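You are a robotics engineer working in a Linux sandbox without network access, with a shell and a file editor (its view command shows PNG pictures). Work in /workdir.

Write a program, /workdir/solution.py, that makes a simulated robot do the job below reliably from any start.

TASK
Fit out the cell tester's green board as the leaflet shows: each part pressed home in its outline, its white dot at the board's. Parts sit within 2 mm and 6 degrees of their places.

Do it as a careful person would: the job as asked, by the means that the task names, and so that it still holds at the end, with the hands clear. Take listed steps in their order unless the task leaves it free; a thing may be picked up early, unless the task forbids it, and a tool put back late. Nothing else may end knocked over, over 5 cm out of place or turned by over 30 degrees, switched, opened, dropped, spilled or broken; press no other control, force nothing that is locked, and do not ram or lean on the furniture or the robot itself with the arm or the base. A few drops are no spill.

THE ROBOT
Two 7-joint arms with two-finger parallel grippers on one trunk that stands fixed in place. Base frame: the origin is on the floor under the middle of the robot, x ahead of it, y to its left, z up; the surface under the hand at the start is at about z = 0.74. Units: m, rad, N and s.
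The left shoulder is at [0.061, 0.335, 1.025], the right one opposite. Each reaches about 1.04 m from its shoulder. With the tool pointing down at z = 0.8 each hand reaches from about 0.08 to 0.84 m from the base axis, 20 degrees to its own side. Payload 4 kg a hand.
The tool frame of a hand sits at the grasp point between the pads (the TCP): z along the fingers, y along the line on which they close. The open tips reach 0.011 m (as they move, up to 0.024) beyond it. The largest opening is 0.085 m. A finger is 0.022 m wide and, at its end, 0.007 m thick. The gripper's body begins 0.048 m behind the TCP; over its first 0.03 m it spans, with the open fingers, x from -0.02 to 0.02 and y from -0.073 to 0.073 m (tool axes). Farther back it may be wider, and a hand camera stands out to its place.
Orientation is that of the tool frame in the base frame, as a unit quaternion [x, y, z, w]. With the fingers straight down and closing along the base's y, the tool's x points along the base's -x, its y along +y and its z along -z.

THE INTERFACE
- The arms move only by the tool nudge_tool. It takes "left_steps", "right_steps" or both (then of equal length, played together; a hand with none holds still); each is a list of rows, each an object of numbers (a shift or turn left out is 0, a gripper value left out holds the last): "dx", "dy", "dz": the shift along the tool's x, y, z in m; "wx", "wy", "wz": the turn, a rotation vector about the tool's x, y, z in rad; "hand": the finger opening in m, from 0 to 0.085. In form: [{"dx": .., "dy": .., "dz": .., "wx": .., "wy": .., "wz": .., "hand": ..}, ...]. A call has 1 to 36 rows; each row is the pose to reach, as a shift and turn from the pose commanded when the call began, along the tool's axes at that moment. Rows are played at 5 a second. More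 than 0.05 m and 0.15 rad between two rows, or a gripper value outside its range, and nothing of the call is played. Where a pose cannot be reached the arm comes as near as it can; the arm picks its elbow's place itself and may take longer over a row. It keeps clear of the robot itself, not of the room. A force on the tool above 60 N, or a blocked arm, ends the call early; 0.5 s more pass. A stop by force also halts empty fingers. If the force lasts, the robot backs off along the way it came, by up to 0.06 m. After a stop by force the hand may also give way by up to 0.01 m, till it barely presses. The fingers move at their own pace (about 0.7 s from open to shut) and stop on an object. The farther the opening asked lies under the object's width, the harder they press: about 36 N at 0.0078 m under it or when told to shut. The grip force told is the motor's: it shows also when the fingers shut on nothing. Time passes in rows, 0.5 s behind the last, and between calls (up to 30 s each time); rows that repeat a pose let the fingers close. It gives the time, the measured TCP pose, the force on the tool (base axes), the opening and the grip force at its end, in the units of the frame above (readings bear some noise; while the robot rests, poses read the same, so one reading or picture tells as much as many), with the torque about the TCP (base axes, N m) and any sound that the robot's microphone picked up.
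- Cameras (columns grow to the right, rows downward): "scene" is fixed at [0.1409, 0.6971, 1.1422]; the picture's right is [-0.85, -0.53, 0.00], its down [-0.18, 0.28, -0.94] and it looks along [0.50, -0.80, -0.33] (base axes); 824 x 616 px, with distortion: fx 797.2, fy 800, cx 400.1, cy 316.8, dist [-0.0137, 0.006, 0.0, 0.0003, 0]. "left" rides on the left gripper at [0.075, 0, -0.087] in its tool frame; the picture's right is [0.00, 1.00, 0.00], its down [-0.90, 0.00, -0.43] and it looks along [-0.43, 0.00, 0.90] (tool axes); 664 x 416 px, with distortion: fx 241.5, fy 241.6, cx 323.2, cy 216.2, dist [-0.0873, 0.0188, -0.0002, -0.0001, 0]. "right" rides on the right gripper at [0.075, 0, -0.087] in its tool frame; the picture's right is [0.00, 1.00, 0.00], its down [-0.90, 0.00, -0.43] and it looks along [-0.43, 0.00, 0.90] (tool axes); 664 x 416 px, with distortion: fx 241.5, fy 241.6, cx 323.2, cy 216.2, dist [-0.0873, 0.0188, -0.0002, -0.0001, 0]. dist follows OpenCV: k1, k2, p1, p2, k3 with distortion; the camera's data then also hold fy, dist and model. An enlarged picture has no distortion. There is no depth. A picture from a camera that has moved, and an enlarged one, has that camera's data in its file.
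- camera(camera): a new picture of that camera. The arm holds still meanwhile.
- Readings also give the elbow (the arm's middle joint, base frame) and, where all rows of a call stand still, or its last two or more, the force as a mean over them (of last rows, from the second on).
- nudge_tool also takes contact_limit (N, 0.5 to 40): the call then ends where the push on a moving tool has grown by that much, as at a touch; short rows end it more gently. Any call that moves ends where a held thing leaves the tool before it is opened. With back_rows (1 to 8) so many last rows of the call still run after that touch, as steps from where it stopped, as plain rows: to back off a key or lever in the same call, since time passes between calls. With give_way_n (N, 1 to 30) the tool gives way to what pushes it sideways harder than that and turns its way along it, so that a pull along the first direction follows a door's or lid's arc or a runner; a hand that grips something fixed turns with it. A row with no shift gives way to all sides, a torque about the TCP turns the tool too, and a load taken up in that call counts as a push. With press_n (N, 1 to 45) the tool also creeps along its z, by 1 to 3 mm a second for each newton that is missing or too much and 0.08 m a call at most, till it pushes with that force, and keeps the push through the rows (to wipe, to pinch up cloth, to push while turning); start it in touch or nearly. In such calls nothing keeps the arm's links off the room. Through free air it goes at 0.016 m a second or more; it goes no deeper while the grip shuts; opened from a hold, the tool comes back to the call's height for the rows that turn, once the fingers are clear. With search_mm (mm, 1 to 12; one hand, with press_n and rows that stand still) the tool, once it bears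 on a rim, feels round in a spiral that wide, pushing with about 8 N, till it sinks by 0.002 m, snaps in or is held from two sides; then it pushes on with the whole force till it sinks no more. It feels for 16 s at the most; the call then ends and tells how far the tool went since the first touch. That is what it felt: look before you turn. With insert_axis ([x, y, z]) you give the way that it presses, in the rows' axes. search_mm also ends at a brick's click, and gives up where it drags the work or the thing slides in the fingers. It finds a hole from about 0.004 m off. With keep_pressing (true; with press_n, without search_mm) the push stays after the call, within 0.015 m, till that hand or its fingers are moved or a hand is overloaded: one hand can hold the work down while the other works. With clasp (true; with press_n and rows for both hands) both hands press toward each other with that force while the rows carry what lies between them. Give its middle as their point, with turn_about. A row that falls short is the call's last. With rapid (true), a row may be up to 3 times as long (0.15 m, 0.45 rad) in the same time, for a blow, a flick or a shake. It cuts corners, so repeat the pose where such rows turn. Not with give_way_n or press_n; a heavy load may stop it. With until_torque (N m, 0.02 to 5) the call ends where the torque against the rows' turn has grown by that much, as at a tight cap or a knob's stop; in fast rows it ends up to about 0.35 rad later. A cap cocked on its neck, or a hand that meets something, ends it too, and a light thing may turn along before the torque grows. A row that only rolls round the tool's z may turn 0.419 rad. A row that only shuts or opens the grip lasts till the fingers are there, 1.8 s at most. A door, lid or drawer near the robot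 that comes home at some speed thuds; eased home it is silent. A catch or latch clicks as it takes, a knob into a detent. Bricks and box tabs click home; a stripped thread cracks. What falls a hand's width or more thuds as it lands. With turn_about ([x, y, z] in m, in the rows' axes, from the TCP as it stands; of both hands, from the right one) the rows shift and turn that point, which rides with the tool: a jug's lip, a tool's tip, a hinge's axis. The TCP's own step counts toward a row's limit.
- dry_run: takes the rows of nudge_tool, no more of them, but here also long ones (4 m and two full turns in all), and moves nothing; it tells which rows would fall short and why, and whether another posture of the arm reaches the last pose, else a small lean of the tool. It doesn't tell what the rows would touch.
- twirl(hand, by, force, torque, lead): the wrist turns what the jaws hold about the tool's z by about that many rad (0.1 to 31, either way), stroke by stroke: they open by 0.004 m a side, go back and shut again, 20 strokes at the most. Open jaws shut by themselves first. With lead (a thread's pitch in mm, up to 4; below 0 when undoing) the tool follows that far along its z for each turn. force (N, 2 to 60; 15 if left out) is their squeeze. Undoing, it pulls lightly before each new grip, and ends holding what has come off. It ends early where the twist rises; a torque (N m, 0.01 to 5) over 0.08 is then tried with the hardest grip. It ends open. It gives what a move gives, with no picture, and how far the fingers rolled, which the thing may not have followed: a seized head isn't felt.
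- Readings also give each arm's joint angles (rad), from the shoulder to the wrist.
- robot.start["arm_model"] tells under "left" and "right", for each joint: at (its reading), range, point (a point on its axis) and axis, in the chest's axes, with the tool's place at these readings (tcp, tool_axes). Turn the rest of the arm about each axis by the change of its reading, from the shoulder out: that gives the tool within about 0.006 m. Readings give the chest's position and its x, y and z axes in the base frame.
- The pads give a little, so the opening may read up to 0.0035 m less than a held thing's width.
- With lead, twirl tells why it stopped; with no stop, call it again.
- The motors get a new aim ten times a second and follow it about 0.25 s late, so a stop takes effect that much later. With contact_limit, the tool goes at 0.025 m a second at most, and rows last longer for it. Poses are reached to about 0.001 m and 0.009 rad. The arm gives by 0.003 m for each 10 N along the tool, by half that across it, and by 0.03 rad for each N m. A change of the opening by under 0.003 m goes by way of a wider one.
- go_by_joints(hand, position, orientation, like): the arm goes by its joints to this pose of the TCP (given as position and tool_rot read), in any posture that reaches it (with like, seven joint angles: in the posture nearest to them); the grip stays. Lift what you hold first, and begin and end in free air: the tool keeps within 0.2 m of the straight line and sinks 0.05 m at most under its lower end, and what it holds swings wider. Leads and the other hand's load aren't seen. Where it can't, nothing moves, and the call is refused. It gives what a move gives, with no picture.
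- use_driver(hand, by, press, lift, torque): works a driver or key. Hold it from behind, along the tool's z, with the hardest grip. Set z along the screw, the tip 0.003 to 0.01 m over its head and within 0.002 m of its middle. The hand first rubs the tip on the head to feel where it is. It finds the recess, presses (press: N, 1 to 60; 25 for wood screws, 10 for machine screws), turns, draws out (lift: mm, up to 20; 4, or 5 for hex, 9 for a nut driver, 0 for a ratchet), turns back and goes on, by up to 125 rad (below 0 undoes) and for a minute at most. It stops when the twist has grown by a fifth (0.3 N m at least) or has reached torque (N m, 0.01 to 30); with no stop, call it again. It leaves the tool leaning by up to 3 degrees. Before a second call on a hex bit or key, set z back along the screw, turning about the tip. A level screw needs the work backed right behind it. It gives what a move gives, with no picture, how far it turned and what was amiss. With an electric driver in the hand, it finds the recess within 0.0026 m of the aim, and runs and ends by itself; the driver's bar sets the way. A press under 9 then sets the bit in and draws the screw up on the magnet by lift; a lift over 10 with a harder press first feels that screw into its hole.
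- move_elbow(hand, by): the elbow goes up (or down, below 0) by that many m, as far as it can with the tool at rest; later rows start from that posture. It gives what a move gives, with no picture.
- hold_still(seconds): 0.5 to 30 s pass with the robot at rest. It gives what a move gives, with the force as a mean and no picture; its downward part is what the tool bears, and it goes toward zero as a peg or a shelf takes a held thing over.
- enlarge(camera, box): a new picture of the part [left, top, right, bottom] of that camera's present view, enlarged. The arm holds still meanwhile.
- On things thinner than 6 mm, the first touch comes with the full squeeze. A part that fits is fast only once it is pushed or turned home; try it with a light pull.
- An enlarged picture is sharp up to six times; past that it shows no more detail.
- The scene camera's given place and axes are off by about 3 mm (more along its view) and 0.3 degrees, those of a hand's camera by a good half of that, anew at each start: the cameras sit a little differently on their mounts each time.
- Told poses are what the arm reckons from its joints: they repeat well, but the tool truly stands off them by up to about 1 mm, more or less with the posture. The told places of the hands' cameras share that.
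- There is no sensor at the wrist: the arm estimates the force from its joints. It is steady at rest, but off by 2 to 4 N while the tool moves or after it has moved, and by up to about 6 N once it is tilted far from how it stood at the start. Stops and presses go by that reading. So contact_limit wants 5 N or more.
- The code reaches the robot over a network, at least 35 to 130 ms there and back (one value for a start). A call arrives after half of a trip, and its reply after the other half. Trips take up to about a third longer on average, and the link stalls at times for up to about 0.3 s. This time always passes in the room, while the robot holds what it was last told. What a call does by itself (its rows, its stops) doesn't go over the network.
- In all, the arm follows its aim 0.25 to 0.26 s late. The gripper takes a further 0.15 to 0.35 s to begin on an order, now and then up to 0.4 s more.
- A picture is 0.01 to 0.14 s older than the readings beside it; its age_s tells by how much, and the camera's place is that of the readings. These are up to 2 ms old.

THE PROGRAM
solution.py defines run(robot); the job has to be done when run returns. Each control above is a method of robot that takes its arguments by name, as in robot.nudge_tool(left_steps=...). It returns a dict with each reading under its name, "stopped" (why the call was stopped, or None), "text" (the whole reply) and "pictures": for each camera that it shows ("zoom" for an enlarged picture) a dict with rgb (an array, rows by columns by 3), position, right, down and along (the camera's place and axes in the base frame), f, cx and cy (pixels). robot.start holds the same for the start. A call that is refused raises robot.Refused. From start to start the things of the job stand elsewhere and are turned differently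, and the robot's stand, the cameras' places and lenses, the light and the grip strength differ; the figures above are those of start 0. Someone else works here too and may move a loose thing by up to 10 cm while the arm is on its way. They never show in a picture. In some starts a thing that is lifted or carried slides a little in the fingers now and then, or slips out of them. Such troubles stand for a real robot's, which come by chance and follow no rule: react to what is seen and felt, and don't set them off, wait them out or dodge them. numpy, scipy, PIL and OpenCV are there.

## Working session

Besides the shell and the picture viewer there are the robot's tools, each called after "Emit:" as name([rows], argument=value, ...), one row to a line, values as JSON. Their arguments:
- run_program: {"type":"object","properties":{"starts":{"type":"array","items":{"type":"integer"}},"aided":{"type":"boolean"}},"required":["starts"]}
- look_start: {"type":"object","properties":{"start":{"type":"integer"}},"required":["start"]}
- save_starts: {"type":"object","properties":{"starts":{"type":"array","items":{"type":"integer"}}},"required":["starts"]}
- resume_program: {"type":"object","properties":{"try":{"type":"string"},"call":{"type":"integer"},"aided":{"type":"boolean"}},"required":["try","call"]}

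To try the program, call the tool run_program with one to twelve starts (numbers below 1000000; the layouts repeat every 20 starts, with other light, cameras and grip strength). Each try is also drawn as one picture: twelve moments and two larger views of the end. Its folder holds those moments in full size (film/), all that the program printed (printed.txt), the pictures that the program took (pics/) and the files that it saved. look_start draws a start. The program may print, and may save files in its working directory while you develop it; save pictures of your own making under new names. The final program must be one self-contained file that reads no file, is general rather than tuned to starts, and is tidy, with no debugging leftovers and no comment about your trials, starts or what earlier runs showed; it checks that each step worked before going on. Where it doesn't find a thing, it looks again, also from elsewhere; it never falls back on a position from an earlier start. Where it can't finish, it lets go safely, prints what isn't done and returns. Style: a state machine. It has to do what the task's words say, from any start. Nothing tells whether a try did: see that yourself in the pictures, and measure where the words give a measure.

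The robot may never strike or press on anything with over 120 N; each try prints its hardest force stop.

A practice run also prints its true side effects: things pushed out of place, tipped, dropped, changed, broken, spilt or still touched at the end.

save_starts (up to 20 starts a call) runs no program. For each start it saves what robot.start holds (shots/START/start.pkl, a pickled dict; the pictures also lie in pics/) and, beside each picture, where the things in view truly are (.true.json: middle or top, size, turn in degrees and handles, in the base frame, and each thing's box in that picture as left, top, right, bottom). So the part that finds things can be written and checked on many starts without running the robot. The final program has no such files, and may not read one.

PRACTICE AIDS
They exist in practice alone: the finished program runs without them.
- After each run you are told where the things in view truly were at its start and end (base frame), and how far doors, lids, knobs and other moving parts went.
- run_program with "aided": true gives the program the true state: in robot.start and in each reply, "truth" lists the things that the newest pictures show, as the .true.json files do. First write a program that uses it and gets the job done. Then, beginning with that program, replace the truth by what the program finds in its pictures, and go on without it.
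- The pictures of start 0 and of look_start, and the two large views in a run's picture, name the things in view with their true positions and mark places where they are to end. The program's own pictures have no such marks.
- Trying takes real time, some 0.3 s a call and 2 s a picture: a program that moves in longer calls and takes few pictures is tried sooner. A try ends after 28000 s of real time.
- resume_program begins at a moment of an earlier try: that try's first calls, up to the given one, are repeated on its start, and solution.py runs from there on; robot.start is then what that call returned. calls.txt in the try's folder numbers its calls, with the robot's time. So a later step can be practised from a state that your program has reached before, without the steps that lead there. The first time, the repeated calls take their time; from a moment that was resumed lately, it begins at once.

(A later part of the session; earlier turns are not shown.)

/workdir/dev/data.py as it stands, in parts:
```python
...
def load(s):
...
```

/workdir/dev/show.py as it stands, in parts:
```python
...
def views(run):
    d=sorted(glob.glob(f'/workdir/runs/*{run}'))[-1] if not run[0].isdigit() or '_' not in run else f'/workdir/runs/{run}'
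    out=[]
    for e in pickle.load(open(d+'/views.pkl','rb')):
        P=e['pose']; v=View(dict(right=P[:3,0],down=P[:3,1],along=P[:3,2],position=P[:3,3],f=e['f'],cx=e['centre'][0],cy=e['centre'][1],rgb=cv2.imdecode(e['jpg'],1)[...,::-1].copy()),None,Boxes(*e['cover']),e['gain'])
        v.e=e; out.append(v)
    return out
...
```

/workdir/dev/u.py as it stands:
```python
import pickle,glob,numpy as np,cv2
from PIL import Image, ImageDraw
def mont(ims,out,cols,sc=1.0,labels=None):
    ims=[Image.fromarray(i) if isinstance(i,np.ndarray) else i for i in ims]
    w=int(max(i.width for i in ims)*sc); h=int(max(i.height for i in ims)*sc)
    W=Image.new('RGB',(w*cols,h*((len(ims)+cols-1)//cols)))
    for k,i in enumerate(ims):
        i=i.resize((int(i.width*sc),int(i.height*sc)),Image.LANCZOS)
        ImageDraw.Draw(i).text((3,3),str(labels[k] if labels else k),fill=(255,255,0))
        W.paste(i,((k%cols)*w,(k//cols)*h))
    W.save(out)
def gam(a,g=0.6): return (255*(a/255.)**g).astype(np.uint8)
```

```bash
cd /workdir; cat dev/sum.py; for s in 11 17; do echo == $s; grep -n -A60 "APPROACH buzzer" runs/014_start$s/log.txt | grep -v settle | head -48 | cut -c1-210; done
```

```text
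"""sum.py run [slot filter] : one line a slot"""
import sys,re,glob
def short(path,only=None,limit=420):
    cur=None; rows={}; t0={}
    for l in open(path):
        m=re.match(r'\s*([\d.]+) #(\d+) (.*)',l)
        if not m: continue
        t,x=float(m[1]),m[3].strip()
        s=re.match(r'([A-Z_]{4,}) ?(\w*)$',x)
        if s:
            cur=s[2] or s[1]; t0.setdefault(cur,[t,t]); o={'APPROACH':'A','PICK':'P','INSPECT':'I','ALIGN':'AL','PRESS':'PR','ENTER':'E','VERIFY':'V','HAND_OVER':'H','SET_DOWN':'SD','RECOVER':'REC','PUT_ASIDE':'ASIDE'}.get(s[1],s[1])
        elif x.startswith('plan'): o=re.sub(r'plan (\w) (\w)\w+ (\S+) (\w+)@\[(.*?)\]( > (\w+)@\[(.*?)\])?.*',lambda m:f'{m[1]}{m[2]}{m[3]}:{m[4]}'+(f'>{m[7]}' if m[6] else ''),x)
        elif 'hold d' in x:
            d=re.search(r'\[(.*?)\] \[(.*?)\] e (\S+)',x); a=max(abs(float(v)) for v in d[1].split()); b=max(abs(float(v)) for v in d[2].split())
            o=f'h{d[3][1:]}'+(f'({a:.1f},{b:.0f})' if a>1.2 or b>2.5 else '')+('f' if 'free' in x else '')
        elif 'sight' in x: o='s'+re.search(r' e (\S+)',x)[1][1:]
        elif 'search_mm' in x: o='SPIRAL'+(' snap' if 'snap' in x else '')
        elif ' seen ' in x and x[0]=='v': o=x.split()[-1]
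        elif x.startswith('profile'): o='snap' if '*' in x else 'NOSNAP'
        elif x.startswith('!!!'): o='!'+x[12:50]
        elif 'heard' in x: o=re.search(r'heard: (.*)',x)[1][:20]
        elif 'dry-run' in x: o='dry'
        elif 'low elbow' in x: o='elbow'
        elif x.startswith('nudge') and 'stopped' in x or 'left the' in x: o='STOP'
        else: continue
        if cur: rows.setdefault(cur,[]).append(o); t0[cur][1]=t
    for k,v in rows.items():
        if not only or re.search(only,k): print(f'{k} {t0[k][0]:.0f}+{t0[k][1]-t0[k][0]:.0f}:',' '.join(v)[:limit])
if __name__=='__main__':
    for d in sorted(glob.glob(f'/workdir/runs/{sys.argv[1]}*')): print(d.split('/')[-1]); short(d+'/log.txt',sys.argv[2] if len(sys.argv)>2 else None,int(sys.argv[3]) if len(sys.argv)>3 else 420)
== 11
345:1289.8 #834 APPROACH buzzer12
346-1304.4 #843     v130 turn [0.12 -0.99 -0.05]
347-1304.4 #843     plan l Seating 0.3 y0@[-6 1 -1] 1.4s
348-1315.4 #848     v131 sight buzzer ev 122 e 0.64 c 0.98 at [652.2 316.6 748.5] tilt 1 1.0s
349-1315.4 #848     plan l Seating 0.1 x0@[0 0 2] 1.7s
350-1324.3 #853     v132 sight buzzer ev 121 e 0.65 c 0.97 at [652.0 316.3 748.7] tilt 0 0.9s
351-1324.3 #853 PICK buzzer12
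353-1332.7 #858     nudge l {'contact_limit': 9.0} pos [651.6 316.5 773.4] F [0.3 -1.6 0.1] w 27.6  
355-1337.2 #861     nudge l {'contact_limit': 6.0} pos [651.9 316.6 770.1] F [-0.6 -0.8 2.0] w 27.6  
356-1342.2 #864 INSPECT buzzer12
357-1344.7 #867     v133 hold d [0.2 -0.5 -0.0] [-0.2 -0.2 -20.0] e 0.37 c 0.97 SLID free
358-1344.7 #867     plan l Seating 2.8 r0@[-0 0 -0] 1.5s
359-1344.7 #867 ALIGN buzzer12
360-1364.9 #877     v134 hold d [-0.3 0.5 -0.3] [-0.1 -0.1 0.0] e 0.75 c 1.00  
361-1364.9 #878     v135 board [0.2 -0.2 0.3][0.0 0.0 0.0] 0.73
363-1375.9 #886 ENTER buzzer12
364-1377.5 #887     nudge l {'contact_limit': 6.0} pos [546.9 -110.8 799.7] F [-1.8 1.4 2.9] w 13.7  
365-1384.2 #889     nudge l {'press_n': 10.0, 'search_mm': 3.0} pos [552.2 -109.0 794.5] F [-0.2 0.0 1.1] w 13.7 stopped in row 3 (left hand): it sank and bears again, or is held from two sides; the commanded p
366-1385.4 #890 PRESS buzzer12
367-1403.5 #908     profile 0.4/1 0.4/3 0.4/4 0.4/6 0.4/7 0.4/9 0.4/10 0.4/11 0.3/13 0.3/14 0.3/16 0.3/17 0.2/18 0.2/20 0.2/21 0.2/22 0.2/24 0.2/25 xy [0.8 -0.8] F [-7 6 25]
368-1404.5 #909     release at [-0.4 -6.4 0.5][0.5 0.4 -0.4] F [-0.9 0.0 3.2]
369-1407.5 #911 VERIFY buzzer12
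370-1412.7 #917     v137 board [0.1 -0.1 0.4][0.2 0.0 0.0] 0.89
371-1412.7 #917     v136 seen buzzer NONE
372-1412.7 #917 SEARCH buzzer12
373-1412.7 #917 !!! Trouble there is no place to look from
374-1412.7 #917 RECOVER buzzer12
375-1417.5 #920 SEARCH buzzer12
376-1417.5 #920 !!! Trouble there is no place to look from
377-1417.5 #920 RECOVER buzzer12
378-1422.1 #924 SEARCH buzzer12
379-1422.1 #924 !!! Trouble there is no place to look from
380-1422.1 #924 RECOVER buzzer12
381-1426.6 #928 SEARCH buzzer12
382-1426.6 #928 !!! Trouble there is no place to look from
383-1426.6 #928 RECOVER buzzer12
384-1431.2 #932 SEARCH buzzer12
385-1431.2 #932 !!! Trouble there is no place to look from
386-1431.2 #932 RECOVER buzzer12
387-1435.9 #936 SEARCH buzzer12
388-1435.9 #936 !!! Trouble there is no place to look from
389-1435.9 #936 RECOVER buzzer12
390-1440.7 #940 SEARCH buzzer12
391-1440.7 #940 !!! Trouble there is no place to look from
392-1440.7 #940 RECOVER buzzer12
393-1445.3 #944 SEARCH buzzer12
394-1445.3 #944 !!! Trouble there is no place to look from
395-1445.3 #944 RECOVER buzzer12
== 17
385:1430.7 #961 APPROACH buzzer12
386-1444.9 #970     v147 turn [0.79 -0.61 -0.03]
387-1444.9 #970     plan l Seating 0.2 y0@[0 0 -1] 1.7s
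388-1462.6 #976     v148 sight buzzer ev 160 e 0.86 c 0.99 at [594.5 357.4 749.3] tilt 0 0.8s
389-1462.6 #976     plan l Seating -0.5 y0@[0 0 -3] 1.6s
390-1469.3 #980     v149 sight buzzer ev 165 e 0.85 c 0.99 at [594.5 357.3 749.7] tilt 0 0.9s
391-1469.3 #980 PICK buzzer12
393-1476.8 #984     nudge l {'contact_limit': 9.0} pos [594.6 357.6 769.8] F [-0.1 1.4 -1.5] w 27.6  
395-1484.1 #989 INSPECT buzzer12
396-1486.6 #992     v150 hold d [0.3 0.1 0.5] [-0.4 0.1 -0.0] e 0.56 c 0.99  
397-1486.6 #992     plan l Seating 0.1 y0@[-1 0 -2] 0.0s
398-1486.6 #992 ALIGN buzzer12
399-1502.5 #1000     v151 hold d [-0.1 -0.1 -0.1] [0.0 -0.4 -92.0] e 0.63 c 0.98 SLID free
400-1502.5 #1000 INSPECT buzzer12
401-1502.5 #1001     v152 hold d [-0.1 0.0 0.1] [-0.4 -0.1 -64.0] e 0.65 c 0.99 SLID free
402-1502.5 #1001     plan l Seating 0.2 y0@[1 0 -2] 0.0s
403-1502.5 #1001 ALIGN buzzer12
404-1509.5 #1006     v153 hold d [-0.1 0.0 0.1] [-0.2 0.1 0.0] e 0.70 c 1.00  
405-1509.5 #1007     v154 board [0.4 0.1 -0.8][0.2 -0.1 0.1] 0.81
407-1520.6 #1015 ENTER buzzer12
408-1522.2 #1016     nudge l {'contact_limit': 6.0} pos [594.8 -110.5 800.3] F [-1.0 3.3 3.4] w 14.0  
409-1542.0 #1019     nudge l {'press_n': 10.0, 'search_mm': 3.0} pos [587.1 -115.3 795.1] F [1.3 4.1 7.6] w 14.0  the left tool went since the first touch: [-0.0077, -0.0044, -0.0052]
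410-1543.2 #1020 PRESS buzzer12
411-1559.4 #1036     profile 1.4/7 1.4/8 1.4/10 1.4/11 1.4/13 1.4/14 1.4/15 1.4/16 1.3/18 1.3/19 1.3/20 1.3/22 1.3/23 1.3/24 1.3/25 1.3/27 xy [-0.2 -0.1] F [-7 11 27]
412-1560.4 #1037     release at [-5.5 7.5 0.6][-2.1 -0.3 -0.7] F [0.2 3.2 6.5]
413-1564.4 #1039 VERIFY buzzer12
414-1572.6 #1047     v156 board [1.5 -0.5 -0.5][0.1 -0.3 0.2] 0.75
415-1572.6 #1047     v155 seen buzzer NONE
416-1572.6 #1047 SEARCH buzzer12
417-1572.6 #1047 !!! Trouble there is no place to look from
418-1572.6 #1047 RECOVER buzzer12
419-1578.1 #1050 SEARCH buzzer12
420-1578.1 #1050 !!! Trouble there is no place to look from
421-1578.1 #1050 RECOVER buzzer12
422-1582.7 #1054 SEARCH buzzer12
423-1582.7 #1054 !!! Trouble there is no place to look from
424-1582.7 #1054 RECOVER buzzer12
425-1587.2 #1058 SEARCH buzzer12
426-1587.2 #1058 !!! Trouble there is no place to look from
427-1587.2 #1058 RECOVER buzzer12
428-1591.7 #1062 SEARCH buzzer12
429-1591.7 #1062 !!! Trouble there is no place to look from
430-1591.7 #1062 RECOVER buzzer12
431-1596.3 #1066 SEARCH buzzer12
432-1596.3 #1066 !!! Trouble there is no place to look from
433-1596.3 #1066 RECOVER buzzer12
434-1600.8 #1070 SEARCH buzzer12
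435-1600.8 #1070 !!! Trouble there is no place to look from
```

```bash
cd /workdir; cat dev/show.py | head -40; cat > /tmp/b.py <<'E'
import sys,pickle; sys.path.insert(0,'/workdir/dev')
from lib import *
for s in (0,11,14,17):
    V=pickle.load(open(f'/workdir/runs/014_start{s}/views.pkl','rb'))
    print('start',s)
    for n,v in enumerate(V):
        for name,P in v['items']:
            if name=='buzzer':
                t=[x for x in v['truth'] if 'buzz' in x['name']]
                yaw=np.degrees(np.arctan2(P[1,0],P[0,0]))
                print(n,v['state'],f'yaw {yaw%180:.1f}',P[:3,3]*1e3,[{k:x[k] for k in x if k not in('box','name','size')} for x in t])
E
python3 /tmp/b.py | cut -c1-220
```

```text
"""show.py run view-numbers [-n no overlay] [-c cols] [-s scale] -> v/s.png"""
from lib import *
def views(run):
    d=sorted(glob.glob(f'/workdir/runs/*{run}'))[-1] if not run[0].isdigit() or '_' not in run else f'/workdir/runs/{run}'
    out=[]
    for e in pickle.load(open(d+'/views.pkl','rb')):
        P=e['pose']; v=View(dict(right=P[:3,0],down=P[:3,1],along=P[:3,2],position=P[:3,3],f=e['f'],cx=e['centre'][0],cy=e['centre'][1],rgb=cv2.imdecode(e['jpg'],1)[...,::-1].copy()),None,Boxes(*e['cover']),e['gain'])
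        v.e=e; out.append(v)
    return out
def opt(k,d): return type(d)(sys.argv[sys.argv.index(k)+1]) if k in sys.argv else d
if __name__=='__main__':
    ims=[]; a=[x for i,x in enumerate(sys.argv[1:],1) if not x.startswith('-') and sys.argv[i-1] not in('-c','-s')]
    for run,ns in zip(a[::2],a[1::2]):
        V=views(run)
        for n in map(int,ns.split(',')):
            v=V[n]; im=draw(v,[] if '-n' in sys.argv else [(BOARD if k=='board' else KINDS[k].shape,P) for k,P in v.e['items']],opt('-s',1.0))
            cv2.putText(im,f'{run[-8:]} v{n} {v.e["state"]}',(4,14),0,0.45,(255,255,0),1); ims.append(im)
    c=min(opt('-c',2),len(ims)); ims+=[ims[0]*0]*(-len(ims)%c); h,w=ims[0].shape[:2]
    cv2.imwrite('/workdir/v/s.png',np.vstack([np.hstack([cv2.resize(i,(w,h)) for i in ims[k:k+c]]) for k in range(0,len(ims),c)])[...,::-1])
start 0
20 survey yaw 60.0 [557.29 -17.91 746.07] [{'centre': [0.557, -0.018, 0.748], 'yaw': 26.0, 'tilt': 0, 'foot_top_z': [0.74, 0.756]}]
115 approach yaw 24.0 [557.3  -17.89 746.4 ] [{'centre': [0.557, -0.018, 0.748], 'yaw': 26.0, 'tilt': 0, 'foot_top_z': [0.74, 0.756]}]
116 approach yaw 24.7 [557.41 -17.62 746.45] [{'centre': [0.557, -0.018, 0.748], 'yaw': 26.0, 'tilt': 0, 'foot_top_z': [0.74, 0.756]}]
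117 inspect yaw 111.8 [557.93 -17.45 798.06] [{'centre': [0.557, -0.018, 0.8], 'yaw': 26.0, 'tilt': 1, 'foot_top_z': [0.792, 0.808]}]
118 align yaw 178.1 [ 646.15 -109.3   783.86] [{'centre': [0.646, -0.109, 0.785], 'yaw': 4.0, 'tilt': 1, 'foot_top_z': [0.777, 0.793]}]
119 inspect yaw 178.1 [ 646.19 -109.3   783.91] [{'centre': [0.646, -0.109, 0.785], 'yaw': 4.0, 'tilt': 1, 'foot_top_z': [0.777, 0.793]}]
120 align yaw 21.9 [ 645.91 -109.24  782.5 ] [{'centre': [0.646, -0.11, 0.784], 'yaw': 96.0, 'tilt': 0, 'foot_top_z': [0.776, 0.792]}]
121 inspect yaw 21.9 [ 645.9  -109.23  782.53] [{'centre': [0.646, -0.109, 0.784], 'yaw': 96.0, 'tilt': 0, 'foot_top_z': [0.776, 0.792]}]
122 align yaw 89.9 [ 646.07 -109.71  783.23] [{'centre': [0.646, -0.11, 0.785], 'yaw': -16.0, 'tilt': 1, 'foot_top_z': [0.777, 0.793]}]
124 verify yaw 90.8 [ 645.34 -111.19  770.31] [{'centre': [0.66, -0.102, 0.769], 'yaw': -85.0, 'tilt': 90, 'foot_top_z': [0.759, 0.779]}]
start 11
22 survey yaw 69.0 [652.4  317.2  746.11] [{'centre': [0.652, 0.316, 0.748], 'yaw': 115.0, 'tilt': 0, 'foot_top_z': [0.74, 0.756]}]
130 approach yaw 97.0 [652.4  317.17 746.44] [{'centre': [0.652, 0.316, 0.748], 'yaw': 115.0, 'tilt': 0, 'foot_top_z': [0.74, 0.756]}]
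131 approach yaw 96.5 [652.17 316.62 746.49] [{'centre': [0.652, 0.316, 0.748], 'yaw': 115.0, 'tilt': 0, 'foot_top_z': [0.74, 0.756]}]
132 approach yaw 4.9 [652.02 316.31 746.74] [{'centre': [0.652, 0.316, 0.748], 'yaw': 115.0, 'tilt': 0, 'foot_top_z': [0.74, 0.756]}]
133 inspect yaw 24.9 [652.04 316.02 797.33] [{'centre': [0.652, 0.316, 0.799], 'yaw': 117.0, 'tilt': 0, 'foot_top_z': [0.791, 0.807]}]
134 align yaw 89.7 [ 545.48 -110.23  783.41] [{'centre': [0.545, -0.111, 0.785], 'yaw': -178.0, 'tilt': 1, 'foot_top_z': [0.777, 0.793]}]
136 verify yaw 90.0 [ 546.55 -109.61  770.29] [{'centre': [0.568, -0.112, 0.769], 'yaw': -97.0, 'tilt': 90, 'foot_top_z': [0.761, 0.777]}]
start 14
22 survey yaw 3.3 [399.49 256.58 749.76] [{'centre': [0.462, -0.04, 0.748], 'yaw': 120.0, 'tilt': 0, 'foot_top_z': [0.74, 0.756]}]
25 survey yaw 16.8 [ 379.96 -108.63  750.97] [{'centre': [0.462, -0.04, 0.748], 'yaw': 120.0, 'tilt': 0, 'foot_top_z': [0.74, 0.756]}]
26 survey yaw 2.7 [390.12  80.44 749.71] [{'centre': [0.462, -0.04, 0.748], 'yaw': 120.0, 'tilt': 0, 'foot_top_z': [0.74, 0.756]}]
28 survey yaw 175.0 [460.54 -40.21 745.68] [{'centre': [0.462, -0.04, 0.748], 'yaw': 120.0, 'tilt': 0, 'foot_top_z': [0.74, 0.756]}]
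114 approach yaw 115.0 [460.48 -40.25 744.69] [{'centre': [0.462, -0.04, 0.748], 'yaw': 120.0, 'tilt': 0, 'foot_top_z': [0.74, 0.756]}]
115 approach yaw 117.1 [461.03 -39.85 746.01] [{'centre': [0.462, -0.04, 0.748], 'yaw': 120.0, 'tilt': 0, 'foot_top_z': [0.74, 0.756]}]
116 inspect yaw 115.0 [461.89 -40.66 796.32] [{'centre': [0.462, -0.04, 0.8], 'yaw': 120.0, 'tilt': 1, 'foot_top_z': [0.792, 0.808]}]
117 align yaw 89.9 [595.95  -9.9  782.47] [{'centre': [0.597, -0.01, 0.784], 'yaw': 95.0, 'tilt': 0, 'foot_top_z': [0.776, 0.793]}]
119 verify yaw 90.4 [593.67  -9.95 770.12] [{'centre': [0.595, -0.01, 0.772], 'yaw': 96.0, 'tilt': 0, 'foot_top_z': [0.764, 0.78]}]
144 check yaw 90.3 [594.78 -10.61 770.61] [{'centre': [0.595, -0.01, 0.772], 'yaw': 96.0, 'tilt': 0, 'foot_top_z': [0.764, 0.78]}]
start 17
19 survey yaw 4.6 [ 456.84 -228.34  754.35] [{'centre': [0.594, 0.357, 0.748], 'yaw': 134.0, 'tilt': 0, 'foot_top_z': [0.74, 0.756]}]
25 survey yaw 76.7 [ 398.28 -103.    751.44] [{'centre': [0.594, 0.357, 0.748], 'yaw': 134.0, 'tilt': 0, 'foot_top_z': [0.74, 0.756]}]
27 survey yaw 134.3 [595.   357.79 747.1 ] [{'centre': [0.594, 0.357, 0.748], 'yaw': 134.0, 'tilt': 0, 'foot_top_z': [0.74, 0.756]}]
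147 approach yaw 142.3 [595.01 357.83 746.55] [{'centre': [0.594, 0.357, 0.748], 'yaw': 134.0, 'tilt': 0, 'foot_top_z': [0.74, 0.756]}]
148 approach yaw 143.9 [594.48 357.38 747.29] [{'centre': [0.594, 0.357, 0.748], 'yaw': 134.0, 'tilt': 0, 'foot_top_z': [0.74, 0.756]}]
149 approach yaw 118.2 [594.53 357.35 747.69] [{'centre': [0.594, 0.357, 0.748], 'yaw': 134.0, 'tilt': 0, 'foot_top_z': [0.74, 0.756]}]
150 inspect yaw 118.4 [594.29 358.54 800.01] [{'centre': [0.594, 0.358, 0.8], 'yaw': 134.0, 'tilt': 1, 'foot_top_z': [0.792, 0.808]}]
151 align yaw 2.4 [ 593.58 -109.52  786.24] [{'centre': [0.593, -0.108, 0.786], 'yaw': -74.0, 'tilt': 1, 'foot_top_z': [0.778, 0.794]}]
152 inspect yaw 66.4 [ 593.55 -109.46  786.14] [{'centre': [0.593, -0.108, 0.786], 'yaw': -74.0, 'tilt': 1, 'foot_top_z': [0.778, 0.794]}]
153 align yaw 90.3 [ 595.13 -109.47  784.69] [{'centre': [0.594, -0.108, 0.785], 'yaw': -50.0, 'tilt': 1, 'foot_top_z': [0.776, 0.793]}]
155 verify yaw 90.8 [ 594.8  -111.24  771.62] [{'centre': [0.585, -0.117, 0.768], 'yaw': -61.0, 'tilt': 45, 'foot_top_z': [0.757, 0.78]}]
```

```bash
cd /workdir; grep -A5 "ENTER" runs/014_start14/log.txt | grep -E "ENTER|nudge|profile" | cut -c1-330 | sed 's/the commanded p.*|//' | head -44; python3 dev/sum.py 014_start11 | cut -c1-200;  python3 dev/sum.py 014_start17 | cut -c1-200
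```

```text
 252.0 #142 ENTER processor0
 253.8 #143     nudge l {'contact_limit': 6.0} pos [658.8 91.6 791.4] F [-1.3 -1.0 3.9] w 52.1  
 264.7 #145     nudge l {'press_n': 10.0, 'search_mm': 3.0} pos [657.3 91.5 785.3] F [-1.5 -0.2 2.3] w 52.1 stopped in row 3 (left hand): it sank and bears again, or is held from two sides;  heard: snap
 324.5 #188 ENTER radio1
 326.1 #189     nudge l {'contact_limit': 6.0} pos [641.8 28.2 796.2] F [-1.6 -1.0 4.7] w 30.1  
 336.9 #199     nudge l {} pos [641.8 29.3 790.4] F [-3.3 1.7 9.4] w 30.1  heard: snap
 338.2 #200     profile 4.3/5 4.0/6 4.0/8 3.7/10 3.5/9 2.8/10 2.1/10 1.6/11 1.5/11 -1.4/9* xy [0.0 1.0] F [-2 1 10]
 397.5 #239 ENTER display2
 398.9 #240     nudge r {'contact_limit': 6.0} pos [643.3 -35.2 795.2] F [-0.6 0.1 3.0] w 41.8  
 404.1 #242     nudge r {'press_n': 10.0, 'search_mm': 3.0} pos [643.4 -35.1 790.0] F [0.4 -0.8 1.9] w 41.8 stopped in row 3 (right hand): it sank and bears again, or is held from two sides;  heard: snap
 465.2 #283 ENTER card3
 466.6 #284     nudge l {'contact_limit': 6.0} pos [694.3 119.8 809.3] F [-2.9 -1.6 2.1] w 26.0  
 476.9 #294     nudge l {} pos [694.2 119.8 803.9] F [-0.6 -1.3 8.2] w 26.0  heard: snap
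 478.2 #295     profile 4.5/2 4.3/3 3.5/6 3.1/7 3.0/8 2.5/9 2.3/9 1.5/10 1.3/10 -0.8/8* xy [0.0 -0.2] F [-1 -2 8]
 520.4 #328 ENTER card4
 522.0 #329     nudge l {'contact_limit': 6.0} pos [695.1 81.8 815.7] F [-2.0 -1.6 4.4] w 26.0  
 532.4 #339     nudge l {} pos [695.2 81.3 810.1] F [-2.5 0.3 8.6] w 26.0  heard: snap
 533.7 #340     profile 3.8/4 3.5/5 3.4/6 3.1/7 2.1/8 1.8/9 1.6/9 1.5/10 1.0/11 -1.7/9* xy [0.1 -0.5] F [-3 0 8]
 594.3 #381 ENTER card5
 595.9 #382     nudge r {'contact_limit': 6.0} pos [691.7 44.7 816.0] F [-0.1 -1.9 0.7] w 26.0  
 606.6 #392     nudge r {} pos [691.5 44.8 810.6] F [-0.9 -2.3 7.5] w 26.0  heard: snap
 607.9 #393     profile 4.6/1 4.3/3 3.7/4 2.9/5 2.7/5 2.4/6 2.0/8 1.9/8 1.3/10 -0.8/8* xy [-0.1 0.2] F [-1 -2 7]
 666.3 #432 ENTER card6
 668.0 #433     nudge r {'contact_limit': 6.0} pos [691.4 6.7 815.0] F [-0.1 -1.8 3.6] w 26.0  
 677.4 #442     nudge r {} pos [691.5 7.1 809.9] F [-1.9 -2.2 6.8] w 26.0  heard: snap
 678.7 #443     profile 4.1/4 4.0/4 3.6/6 3.0/6 2.7/7 2.2/7 2.0/7 1.6/8 -1.0/7* xy [0.1 0.4] F [-2 -2 7]
 732.2 #481 ENTER relay7
 733.8 #482     nudge r {'contact_limit': 6.0} pos [692.1 -30.0 800.6] F [-0.2 -0.2 3.8] w 15.5  
 744.4 #492     nudge r {} pos [692.0 -29.6 795.7] F [-3.5 -1.4 8.4] w 15.5  heard: snap
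 745.7 #493     profile 4.5/4 4.3/5 4.0/6 4.0/6 3.3/7 3.1/8 2.5/9 2.1/10 2.0/10 -0.4/8* xy [-0.1 0.4] F [-3 -1 8]
 809.3 #544 ENTER relay8
 810.9 #545     nudge r {'contact_limit': 6.0} pos [692.7 -74.7 802.9] F [1.0 -0.4 2.2] w 15.5  
 815.1 #547     nudge r {'press_n': 10.0, 'search_mm': 3.0} pos [692.5 -74.6 797.9] F [-1.0 -0.1 -1.8] w 15.5 stopped in row 3 (right hand): it sank and bears again, or is held from two sides;  heard: snap
 960.7 #641 ENTER plug9
 962.3 #642     nudge r {'contact_limit': 6.0} pos [593.4 117.8 807.6] F [-0.8 -1.0 3.7] w 12.7  
 974.6 #644     nudge r {'press_n': 10.0, 'search_mm': 3.0} pos [592.7 116.9 803.1] F [-0.7 0.5 -0.5] w 12.7 stopped in row 3 (right hand): it sank and bears again, or is held from two sides;  heard: snap
1089.8 #719 ENTER plug10
1091.6 #720     nudge l {'contact_limit': 6.0} pos [601.0 77.0 808.0] F [0.4 0.6 5.8] w 20.1  
1102.7 #722     nudge l {'press_n': 10.0, 'search_mm': 3.0} pos [598.4 77.2 802.5] F [-0.5 -3.2 3.8] w 20.1 stopped in row 3 (left hand): it sank and bears again, or is held from two sides;  heard: snap
1185.6 #778 ENTER knob11
1187.5 #779     nudge r {'contact_limit': 6.0} pos [594.3 -54.4 799.8] F [0.3 -0.2 -0.7] w 18.9  
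1194.1 #785     nudge r {} pos [594.2 -54.3 796.2] F [-0.4 -2.2 2.8] w 18.9  heard: snap
1195.4 #786     profile 3.2/-0 2.3/0 1.3/-0 0.6/-0 0.5/1 -0.4/3* xy [-0.1 0.1] F [-1 -2 3]
1275.7 #837 ENTER buzzer12
014_start11
processor0 0+249: SURVEY dry dry dry dry dry dry dry dry s.91 s.89 s.90 s.78 s.90 s.83 s.74 s.86 s.98 s.78 A rS0.9:x0 s.82 P I h.60 rS0.6:x1 AL h.82 E SPIRAL snap PR V 0.7
radio1 249+84: A lS0.1:x0 s.88 P I h.76 lS0.2:x0 AL h.85 E SPIRAL snap PR V 0.7
display2 333+72: A rS0.3:x0 s.87 P I h.41 rS0.2:x1 AL h.82 E SPIRAL snap PR V 0.1
card3 404+70: A lS0.0:x0 s.77 P I h.45 lS0.0:x0 AL h.73 E PR snap snap V -0.5
card4 475+58: A lS2.7:x15 s.72 P I h.66 lS2.4:x15 AL h.69 E SPIRAL snap PR V -0.7
card5 533+92: A rS2.7:x15 s.81 P I h.40 rS5.2:x15 AL h.72 h.61 E SPIRAL snap PR V -0.2
card6 625+64: A rS2.8:x0 s.79 P I h.67 rS2.9:x1 AL h.75 E SPIRAL snap PR V -0.3
relay7 689+88: A rS0.3:y0 s.89 lS0.6:y15 s.88 P I h.59 lS0.5:y15 AL h.93 h.80 E SPIRAL snap PR V 0.5
relay8 777+70: A rS1.1:y15 s.90 P I h.60 rS0.4:y15 AL h.70 E SPIRAL snap PR V -0.2
plug9 848+116: A lH4.0:x75>x15 s.89 P I h.70 lH3.9:x75>x15 H h.85 I h.88f rS0.6:x17 AL h.90 E SPIRAL snap PR V 0.4
plug10 963+709: A lH5.4:x75>x15 s.89 P I h.79 lH3.8:x75>x15 H h.68 I h.82 rS0.4:x15 AL h.90 E SPIRAL snap PR V 1.0 V 0.8 FINISH
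knob11 1098+192: A rR10.8:y90 s.01 SEARCH s.37 s.34 s.48 s.32 s.35 s.35 s.22 s.91 A rS0.0:y0 s.75 P I h.47 rS0.0:y0 AL h.65 E PR snap snap V 0.4
buzzer12 1290+220: A lS0.3:y0 s.64 lS0.1:x0 s.65 P I h.37(0.5,20)f lS2.8:r0 AL h.75 E SPIRAL PR NOSNAP V NONE SEARCH !there is no place to look from REC SEARCH !there is no place to look from REC SEAR
fuse13 1514+144: A lS12.7:s0 SHOVE s.88 SEARCH s.87 A lH13.9:x105>x0 s.92 P I h.68(0.3,3)f lH8.6:x102>x0 H h.66 I h.79(1.3,3)f rS4.5:x3 AL h.78 E PR snap snap V -0.6 CHECK 0.6 1.0 0.1 -0.4 -0.6 0.3 -0
014_start17
processor0 0+277: SURVEY s.29 s.86 s.91 s.92 s.90 s.24 s.82 s.83 s.85 s.88 s.35 s.37 s.33 s.99 s.38 s.27 s.34 s.84 A lS0.6:x0 s.85 P I h.69 lS0.6:x1 AL h.82 E SPIRAL PR snap snap V -0.3
radio1 277+84: A rS4.0:x30 s.90 rS-0.2:x15 s.91 P I h.68 rS0.4:x15 AL h.84 h.47 E SPIRAL snap PR V 0.2
display2 361+56: A rS0.3:x0 s.85 P I h.49 rS0.3:x0 AL h.83 E SPIRAL snap PR V -0.1
card3 418+79: A lS0.4:x0 s.71 P I h.34 lS0.4:x0 AL h.67 E PR snap snap V 0.1
card4 496+74: A rS2.8:x15 s.82 P I h.43 rS2.7:x15 AL h.73 E PR snap snap V -0.5
card5 570+73: A rS2.9:x15 s.81 P I h.51 rS3.2:x15 AL h.72 E PR snap snap V -0.4
card6 642+64: A rS2.8:x0 s.78 P I h.70 rS2.7:x1 AL h.70 E SPIRAL snap PR V -0.8
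relay7 706+68: A rS0.1:y0 s.94 P I h.54 rS0.0:y1 AL h.84 E PR snap snap V 0.0
relay8 775+63: A rS2.7:y30 s.91 P I h.62f rS1.8:y30 AL h.77 E SPIRAL snap PR V 1.5
plug9 838+163: A lH4.4:x75>x0 s.88 P I h.80 lH4.7:x75>x0 H h.71 I h.80 rS0.5:x0 AL h.89f h.79 E SPIRAL snap PR V 2.1 PUSH NOSNAP V 1.3
plug10 1001+178: A rH4.8:x105>x15 s.86 P I h.70(1.6,2)f rR8.7:x107 SD A rH3.8:x90>x0 s.88 P I h.32 rH4.4:x90>x0 H h.80 I h.84(1.4,3)f lS2.6:x3 AL h.86(1.6,2)f h.79 E SPIRAL PR snap snap V -0.3
knob11 1178+252: A rS3.5:y30 s.08 SEARCH s.51 s.15 s.57 s.34 s.26 s.07 s.32 s.62 s.75 A rS1.2:r15 s.79 P I h.45(3.0,0)f rS4.5:r16 AL h.57 h.45 E PR snap snap V -0.1
buzzer12 1431+235: A lS0.2:y0 s.86 lS-0.5:y0 s.85 P I h.56 lS0.1:y0 AL h.63(0.1,92)f I h.65(0.1,64)f lS0.2:y0 AL h.70 E SPIRAL PR NOSNAP V NONE SEARCH !there is no place to look from REC SEARCH !there
fuse13 1670+242: A lS12.4:s0 SHOVE s.85 SEARCH s.85 A lS15.1:s0 SHOVE s.83 SEARCH s.75 A lS18.4:s0 SHOVE s.87 SEARCH s.82 A lS21.8:s0 SHOVE s.87 SEARCH s.86 A lH8.0:x90>x0 s.87 lH10.1:x75>x15 s.88 P I
```

```bash
cd /workdir; cat > /tmp/b.py <<'E'
import sys,pickle; sys.path.insert(0,'/workdir/dev')
from show import *
V=views('014_start11')
ns=[n for n,v in enumerate(V) if v.e['state']=='inspect'][:12:2]
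print(ns)
E
python3 /tmp/b.py; cd dev; python3 show.py 014_start11 $(python3 /tmp/b.py | tr -d '[] ') -c 3 -s 0.8
```

```text
[25, 37, 49, 63, 78, 87]
```

View /workdir/v/s.png

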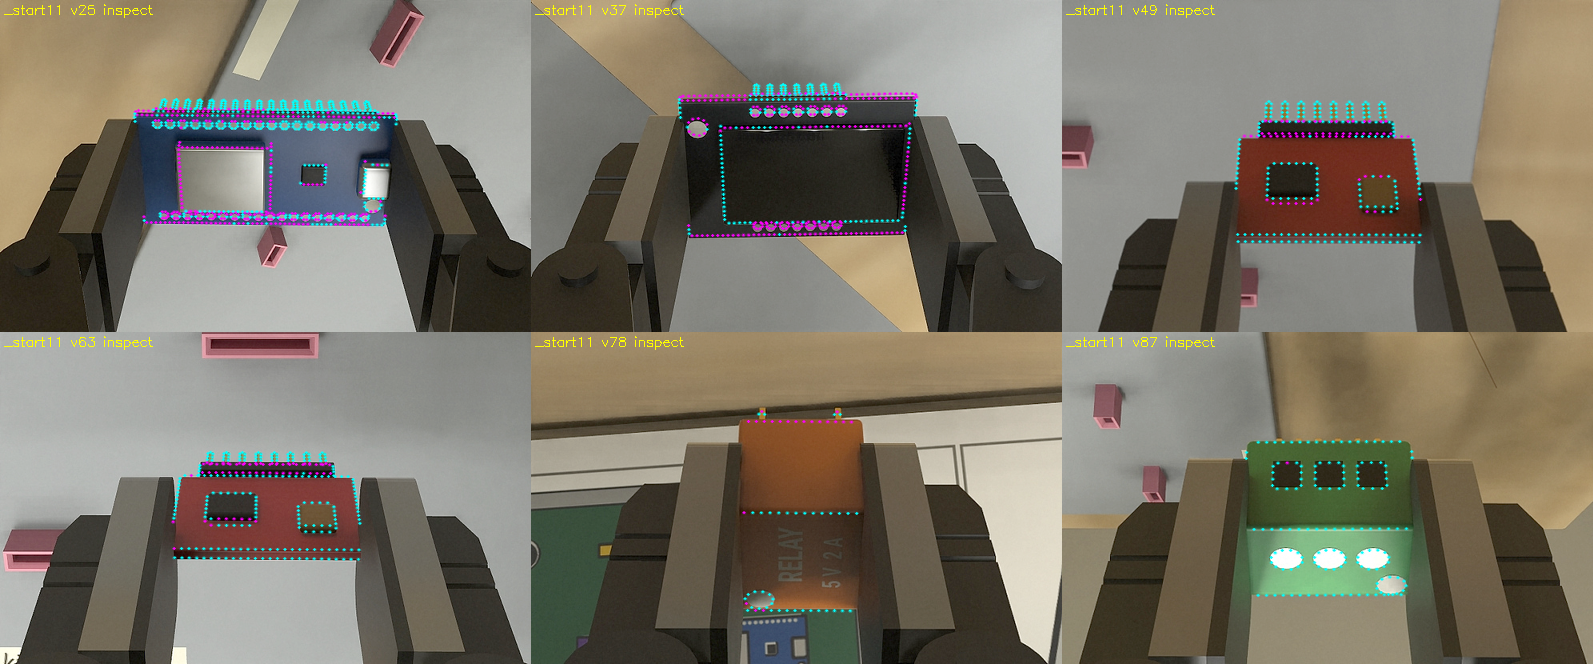

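```bash
cd /workdir; for s in 11 17; do grep -E "sight knob|APPROACH knob|SEARCH knob" runs/014_start$s/log.txt | cut -c1-120; done; grep -A200 "APPROACH fuse" runs/014_start17/log.txt | grep -vE "settle" | head -42 | cut -c1-150;  cat > /tmp/b.py <<'E'
import sys,pickle; sys.path.insert(0,'/workdir/dev')
from lib import *
def track(run,key):
    V=pickle.load(open(f'/workdir/runs/{run}/views.pkl','rb')); last=None
    for n,v in enumerate(V):
        t=[(x['centre'],x['yaw'],x['tilt']) for x in v['truth'] if key in x['name']]
        if t and t!=last: print(run,key,n,v['state'],t); last=t
track('014_start11','knob');track('014_start17','knob');track('014_start17','fuse')
E
python3 /tmp/b.py
```

```text
 152.2 #89     v20 sight knob ev 58 e 0.74 c 0.92 at [451.9 218.3 750.0] tilt 87 0.8s
1098.2 #714 APPROACH knob11
1109.1 #719     v101 sight knob ev -144 e 0.01 c 0.50 at [458.2 217.0 754.3] tilt 75 0.6s
1109.1 #719 SEARCH knob11
1125.9 #729     v103 sight knob ev 22 e 0.37 c 0.94 at [332.8 177.0 750.7] tilt 86 0.8s
1130.9 #733     v104 sight knob ev -250 e 0.34 c 0.01 at [340.5 185.8 753.1] tilt 56 0.7s
1137.3 #738     v105 sight knob ev 51 e 0.48 c 1.00 at [549.8 38.8 765.2] tilt 93 1.1s
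1142.5 #742     v106 sight knob ev -50 e 0.32 c 0.72 at [549.4 46.6 753.6] tilt 103 1.0s
1150.6 #746     v107 sight knob ev -4 e 0.35 c 0.86 at [320.5 107.4 754.7] tilt 90 0.9s
1155.5 #750     v108 sight knob ev -224 e 0.35 c 0.10 at [323.8 98.8 745.0] tilt 54 0.7s
1162.0 #754     v109 sight knob ev -83 e 0.22 c 0.77 at [543.7 45.0 752.4] tilt 42 0.6s
1233.0 #790     v122 sight knob ev 161 e 0.91 c 1.00 at [459.1 -121.8 748.0] tilt 1 0.8s
1233.0 #790 APPROACH knob11
1239.6 #794     v123 sight knob ev 91 e 0.75 c 0.87 at [459.0 -121.3 748.7] tilt 0 0.8s
 130.8 #80     v23 sight knob ev 66 e 0.88 c 0.98 at [569.0 310.6 756.4] tilt 92 0.8s
1178.3 #806 APPROACH knob11
1198.0 #813     v115 sight knob ev 0 e 0.08 c 0.98 at [570.0 301.4 749.8] tilt 31 0.6s
1198.0 #813 SEARCH knob11
1217.4 #824     v117 sight knob ev 55 e 0.51 c 1.00 at [695.8 301.2 755.0] tilt 94 0.8s
1224.7 #828     v118 sight knob ev 25 e 0.15 c 1.00 at [694.3 302.2 756.4] tilt 5 0.7s
1231.3 #832     v119 sight knob ev 18 e 0.57 c 0.85 at [383.6 163.7 756.1] tilt 88 1.2s
1239.5 #837     v120 sight knob ev -252 e 0.34 c 0.00 at [389.8 163.3 758.4] tilt 70 0.8s
1245.0 #841     v121 sight knob ev 30 e 0.26 c 1.00 at [573.7 101.6 755.5] tilt 91 0.6s
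1252.6 #845     v122 sight knob ev 4 e 0.07 c 1.00 at [574.1 100.6 750.5] tilt 71 0.6s
1258.9 #850     v123 sight knob ev 34 e 0.32 c 1.00 at [525.2 119.3 755.2] tilt 95 0.8s
1330.5 #886     v136 sight knob ev 122 e 0.62 c 1.00 at [715.9 -356.3 752.4] tilt 21 1.2s
1336.2 #890     v137 sight knob ev 126 e 0.75 c 0.97 at [715.4 -356.0 752.3] tilt 21 0.8s
1336.2 #890 APPROACH knob11
1347.3 #895     v138 sight knob ev 116 e 0.79 c 0.94 at [716.1 -357.2 751.7] tilt 22 0.9s
1670.1 #1130 APPROACH fuse13
1670.1 #1130     plan l Shove 12.4 s0@[0] 0.7s
1670.1 #1130 SHOVE fuse13
1677.8 #1135     v157 sight fuse ev 241 e 0.85 c 0.95 at [711.4 99.0 747.3] tilt 88 0.6s
1683.3 #1137     nudge l {'contact_limit': 6.0} pos [683.3 103.3 776.5] F [1.0 -0.9 -1.4] w 0.0  
1685.8 #1138     nudge l {'contact_limit': 9.0} pos [707.5 99.3 777.3] F [0.4 0.8 -0.5] w 0.0  
1687.8 #1139 SEARCH fuse13
1696.2 #1147     v159 sight fuse ev 221 e 0.85 c 0.99 at [713.1 98.4 744.5] tilt 89 0.5s
1696.2 #1147 APPROACH fuse13
1696.2 #1147     plan l Shove 15.1 s0@[0] 0.7s
1696.2 #1147 SHOVE fuse13
1706.2 #1151     v160 sight fuse ev 235 e 0.83 c 0.94 at [713.1 98.1 747.1] tilt 89 0.6s
1711.5 #1153     nudge l {'contact_limit': 6.0} pos [687.3 113.9 774.1] F [0.2 0.8 -1.8] w 0.0  
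1713.9 #1154     nudge l {'contact_limit': 9.0} pos [707.9 101.5 774.7] F [-1.1 0.3 -1.9] w 0.0  
1715.8 #1155 SEARCH fuse13
1724.3 #1163     v162 sight fuse ev 202 e 0.75 c 0.96 at [717.4 94.4 741.7] tilt 109 0.5s
1724.3 #1163 APPROACH fuse13
1724.3 #1163     plan l Shove 18.4 s0@[0] 0.8s
1724.3 #1163 SHOVE fuse13
1733.8 #1168     v163 sight fuse ev 246 e 0.87 c 0.96 at [716.6 95.7 742.9] tilt 86 0.5s
1739.6 #1170     nudge l {'contact_limit': 6.0} pos [708.8 68.9 769.0] F [0.6 0.2 0.6] w 0.0  
1742.2 #1171     nudge l {'contact_limit': 9.0} pos [717.1 90.4 770.8] F [0.3 -1.5 0.9] w 0.0  
1744.1 #1172 SEARCH fuse13
1752.4 #1180     v165 sight fuse ev 172 e 0.82 c 0.82 at [717.4 95.5 739.8] tilt 88 0.5s
1752.4 #1180 APPROACH fuse13
1752.4 #1180     plan l Shove 21.8 s0@[0] 0.9s
1752.4 #1180 SHOVE fuse13
1758.6 #1184     v166 sight fuse ev 244 e 0.87 c 0.90 at [717.4 95.7 743.7] tilt 86 0.7s
1764.4 #1186     nudge l {'contact_limit': 6.0} pos [717.7 124.2 768.4] F [0.3 0.0 0.2] w 0.0  
1766.7 #1187     nudge l {'contact_limit': 9.0} pos [717.7 100.2 768.0] F [-1.0 1.0 -0.5] w 0.0  
1768.7 #1188 SEARCH fuse13
1777.1 #1196     v168 sight fuse ev 144 e 0.86 c 0.71 at [718.0 84.8 741.5] tilt 91 0.5s
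1777.1 #1196 APPROACH fuse13
1777.1 #1196     plan l Handover 8.0 x90@[0 2 -7] > x0@[0 0 7] 0.8s
1785.2 #1200     v169 sight fuse ev 246 e 0.87 c 0.97 at [717.7 84.4 744.0] tilt 85 0.6s
1785.2 #1200     plan l Handover 10.1 x75@[-0 -1 -7] > x15@[0 -5 9] 0.6s
1790.4 #1204     v170 sight fuse ev 244 e 0.88 c 0.97 at [717.8 85.0 742.9] tilt 85 0.6s
1790.4 #1204 PICK fuse13
1797.1 #1208     nudge l {'contact_limit': 9.0} pos [716.0 78.1 770.2] F [-0.4 0.3 -2.0] w 32.9  
1801.8 #1211     nudge l {'contact_limit': 6.0} pos [716.6 78.1 766.8] F [-1.2 2.2 0.1] w 32.9  
1806.8 #1214 INSPECT fuse13
1809.4 #1217     v171 hold d [0.3 -0.0 0.5] [-1.1 -0.0 0.9] e 0.65 c 0.93  
014_start11 knob 0 survey [([0.459, -0.121, 0.748], -175.0, 0)]
014_start11 knob 124 inspect [([0.459, -0.121, 0.8], -175.0, 0)]
014_start11 knob 125 align [([0.545, -0.154, 0.793], -133.0, 0)]
014_start11 knob 127 verify [([0.546, -0.154, 0.778], -132.0, 0)]
014_start17 knob 0 survey [([0.716, -0.357, 0.751], 55.0, 22)]
014_start17 knob 72 inspect [([0.716, -0.357, 0.751], 55.0, 21)]
014_start17 knob 139 inspect [([0.715, -0.357, 0.803], 54.0, 23)]
014_start17 knob 140 align [([0.597, -0.153, 0.797], 148.0, 0)]
014_start17 knob 142 align [([0.595, -0.154, 0.791], 148.0, 1)]
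014_start17 knob 143 align [([0.595, -0.154, 0.792], 148.0, 1)]
014_start17 knob 144 verify [([0.595, -0.154, 0.778], 147.0, 0)]
014_start17 knob 155 verify [([0.596, -0.154, 0.778], 147.0, 0)]
014_start17 fuse 0 survey [([0.71, 0.099, 0.746], 177.0, 87)]
014_start17 fuse 158 search [([0.712, 0.098, 0.746], 174.0, 88)]
014_start17 fuse 161 search [([0.716, 0.096, 0.743], 171.0, 86)]
014_start17 fuse 167 search [([0.717, 0.085, 0.743], 180.0, 86)]
014_start17 fuse 171 inspect [([0.717, 0.085, 0.793], 178.0, 86)]
014_start17 fuse 172 hand_over [([0.498, -0.001, 0.812], 3.0, 31)]
014_start17 fuse 175 align [([0.593, -0.066, 0.789], -88.0, 2)]
014_start17 fuse 177 align [([0.594, -0.066, 0.785], -87.0, 2)]
014_start17 fuse 179 verify [([0.594, -0.066, 0.774], -88.0, 2)]
```

```bash
cd /workdir/dev; python3 show.py 014_start11 20,105,122 014_start17 23,119,137,157,162,165 -c 3 -s 0.7
```

```text
(no output)
```

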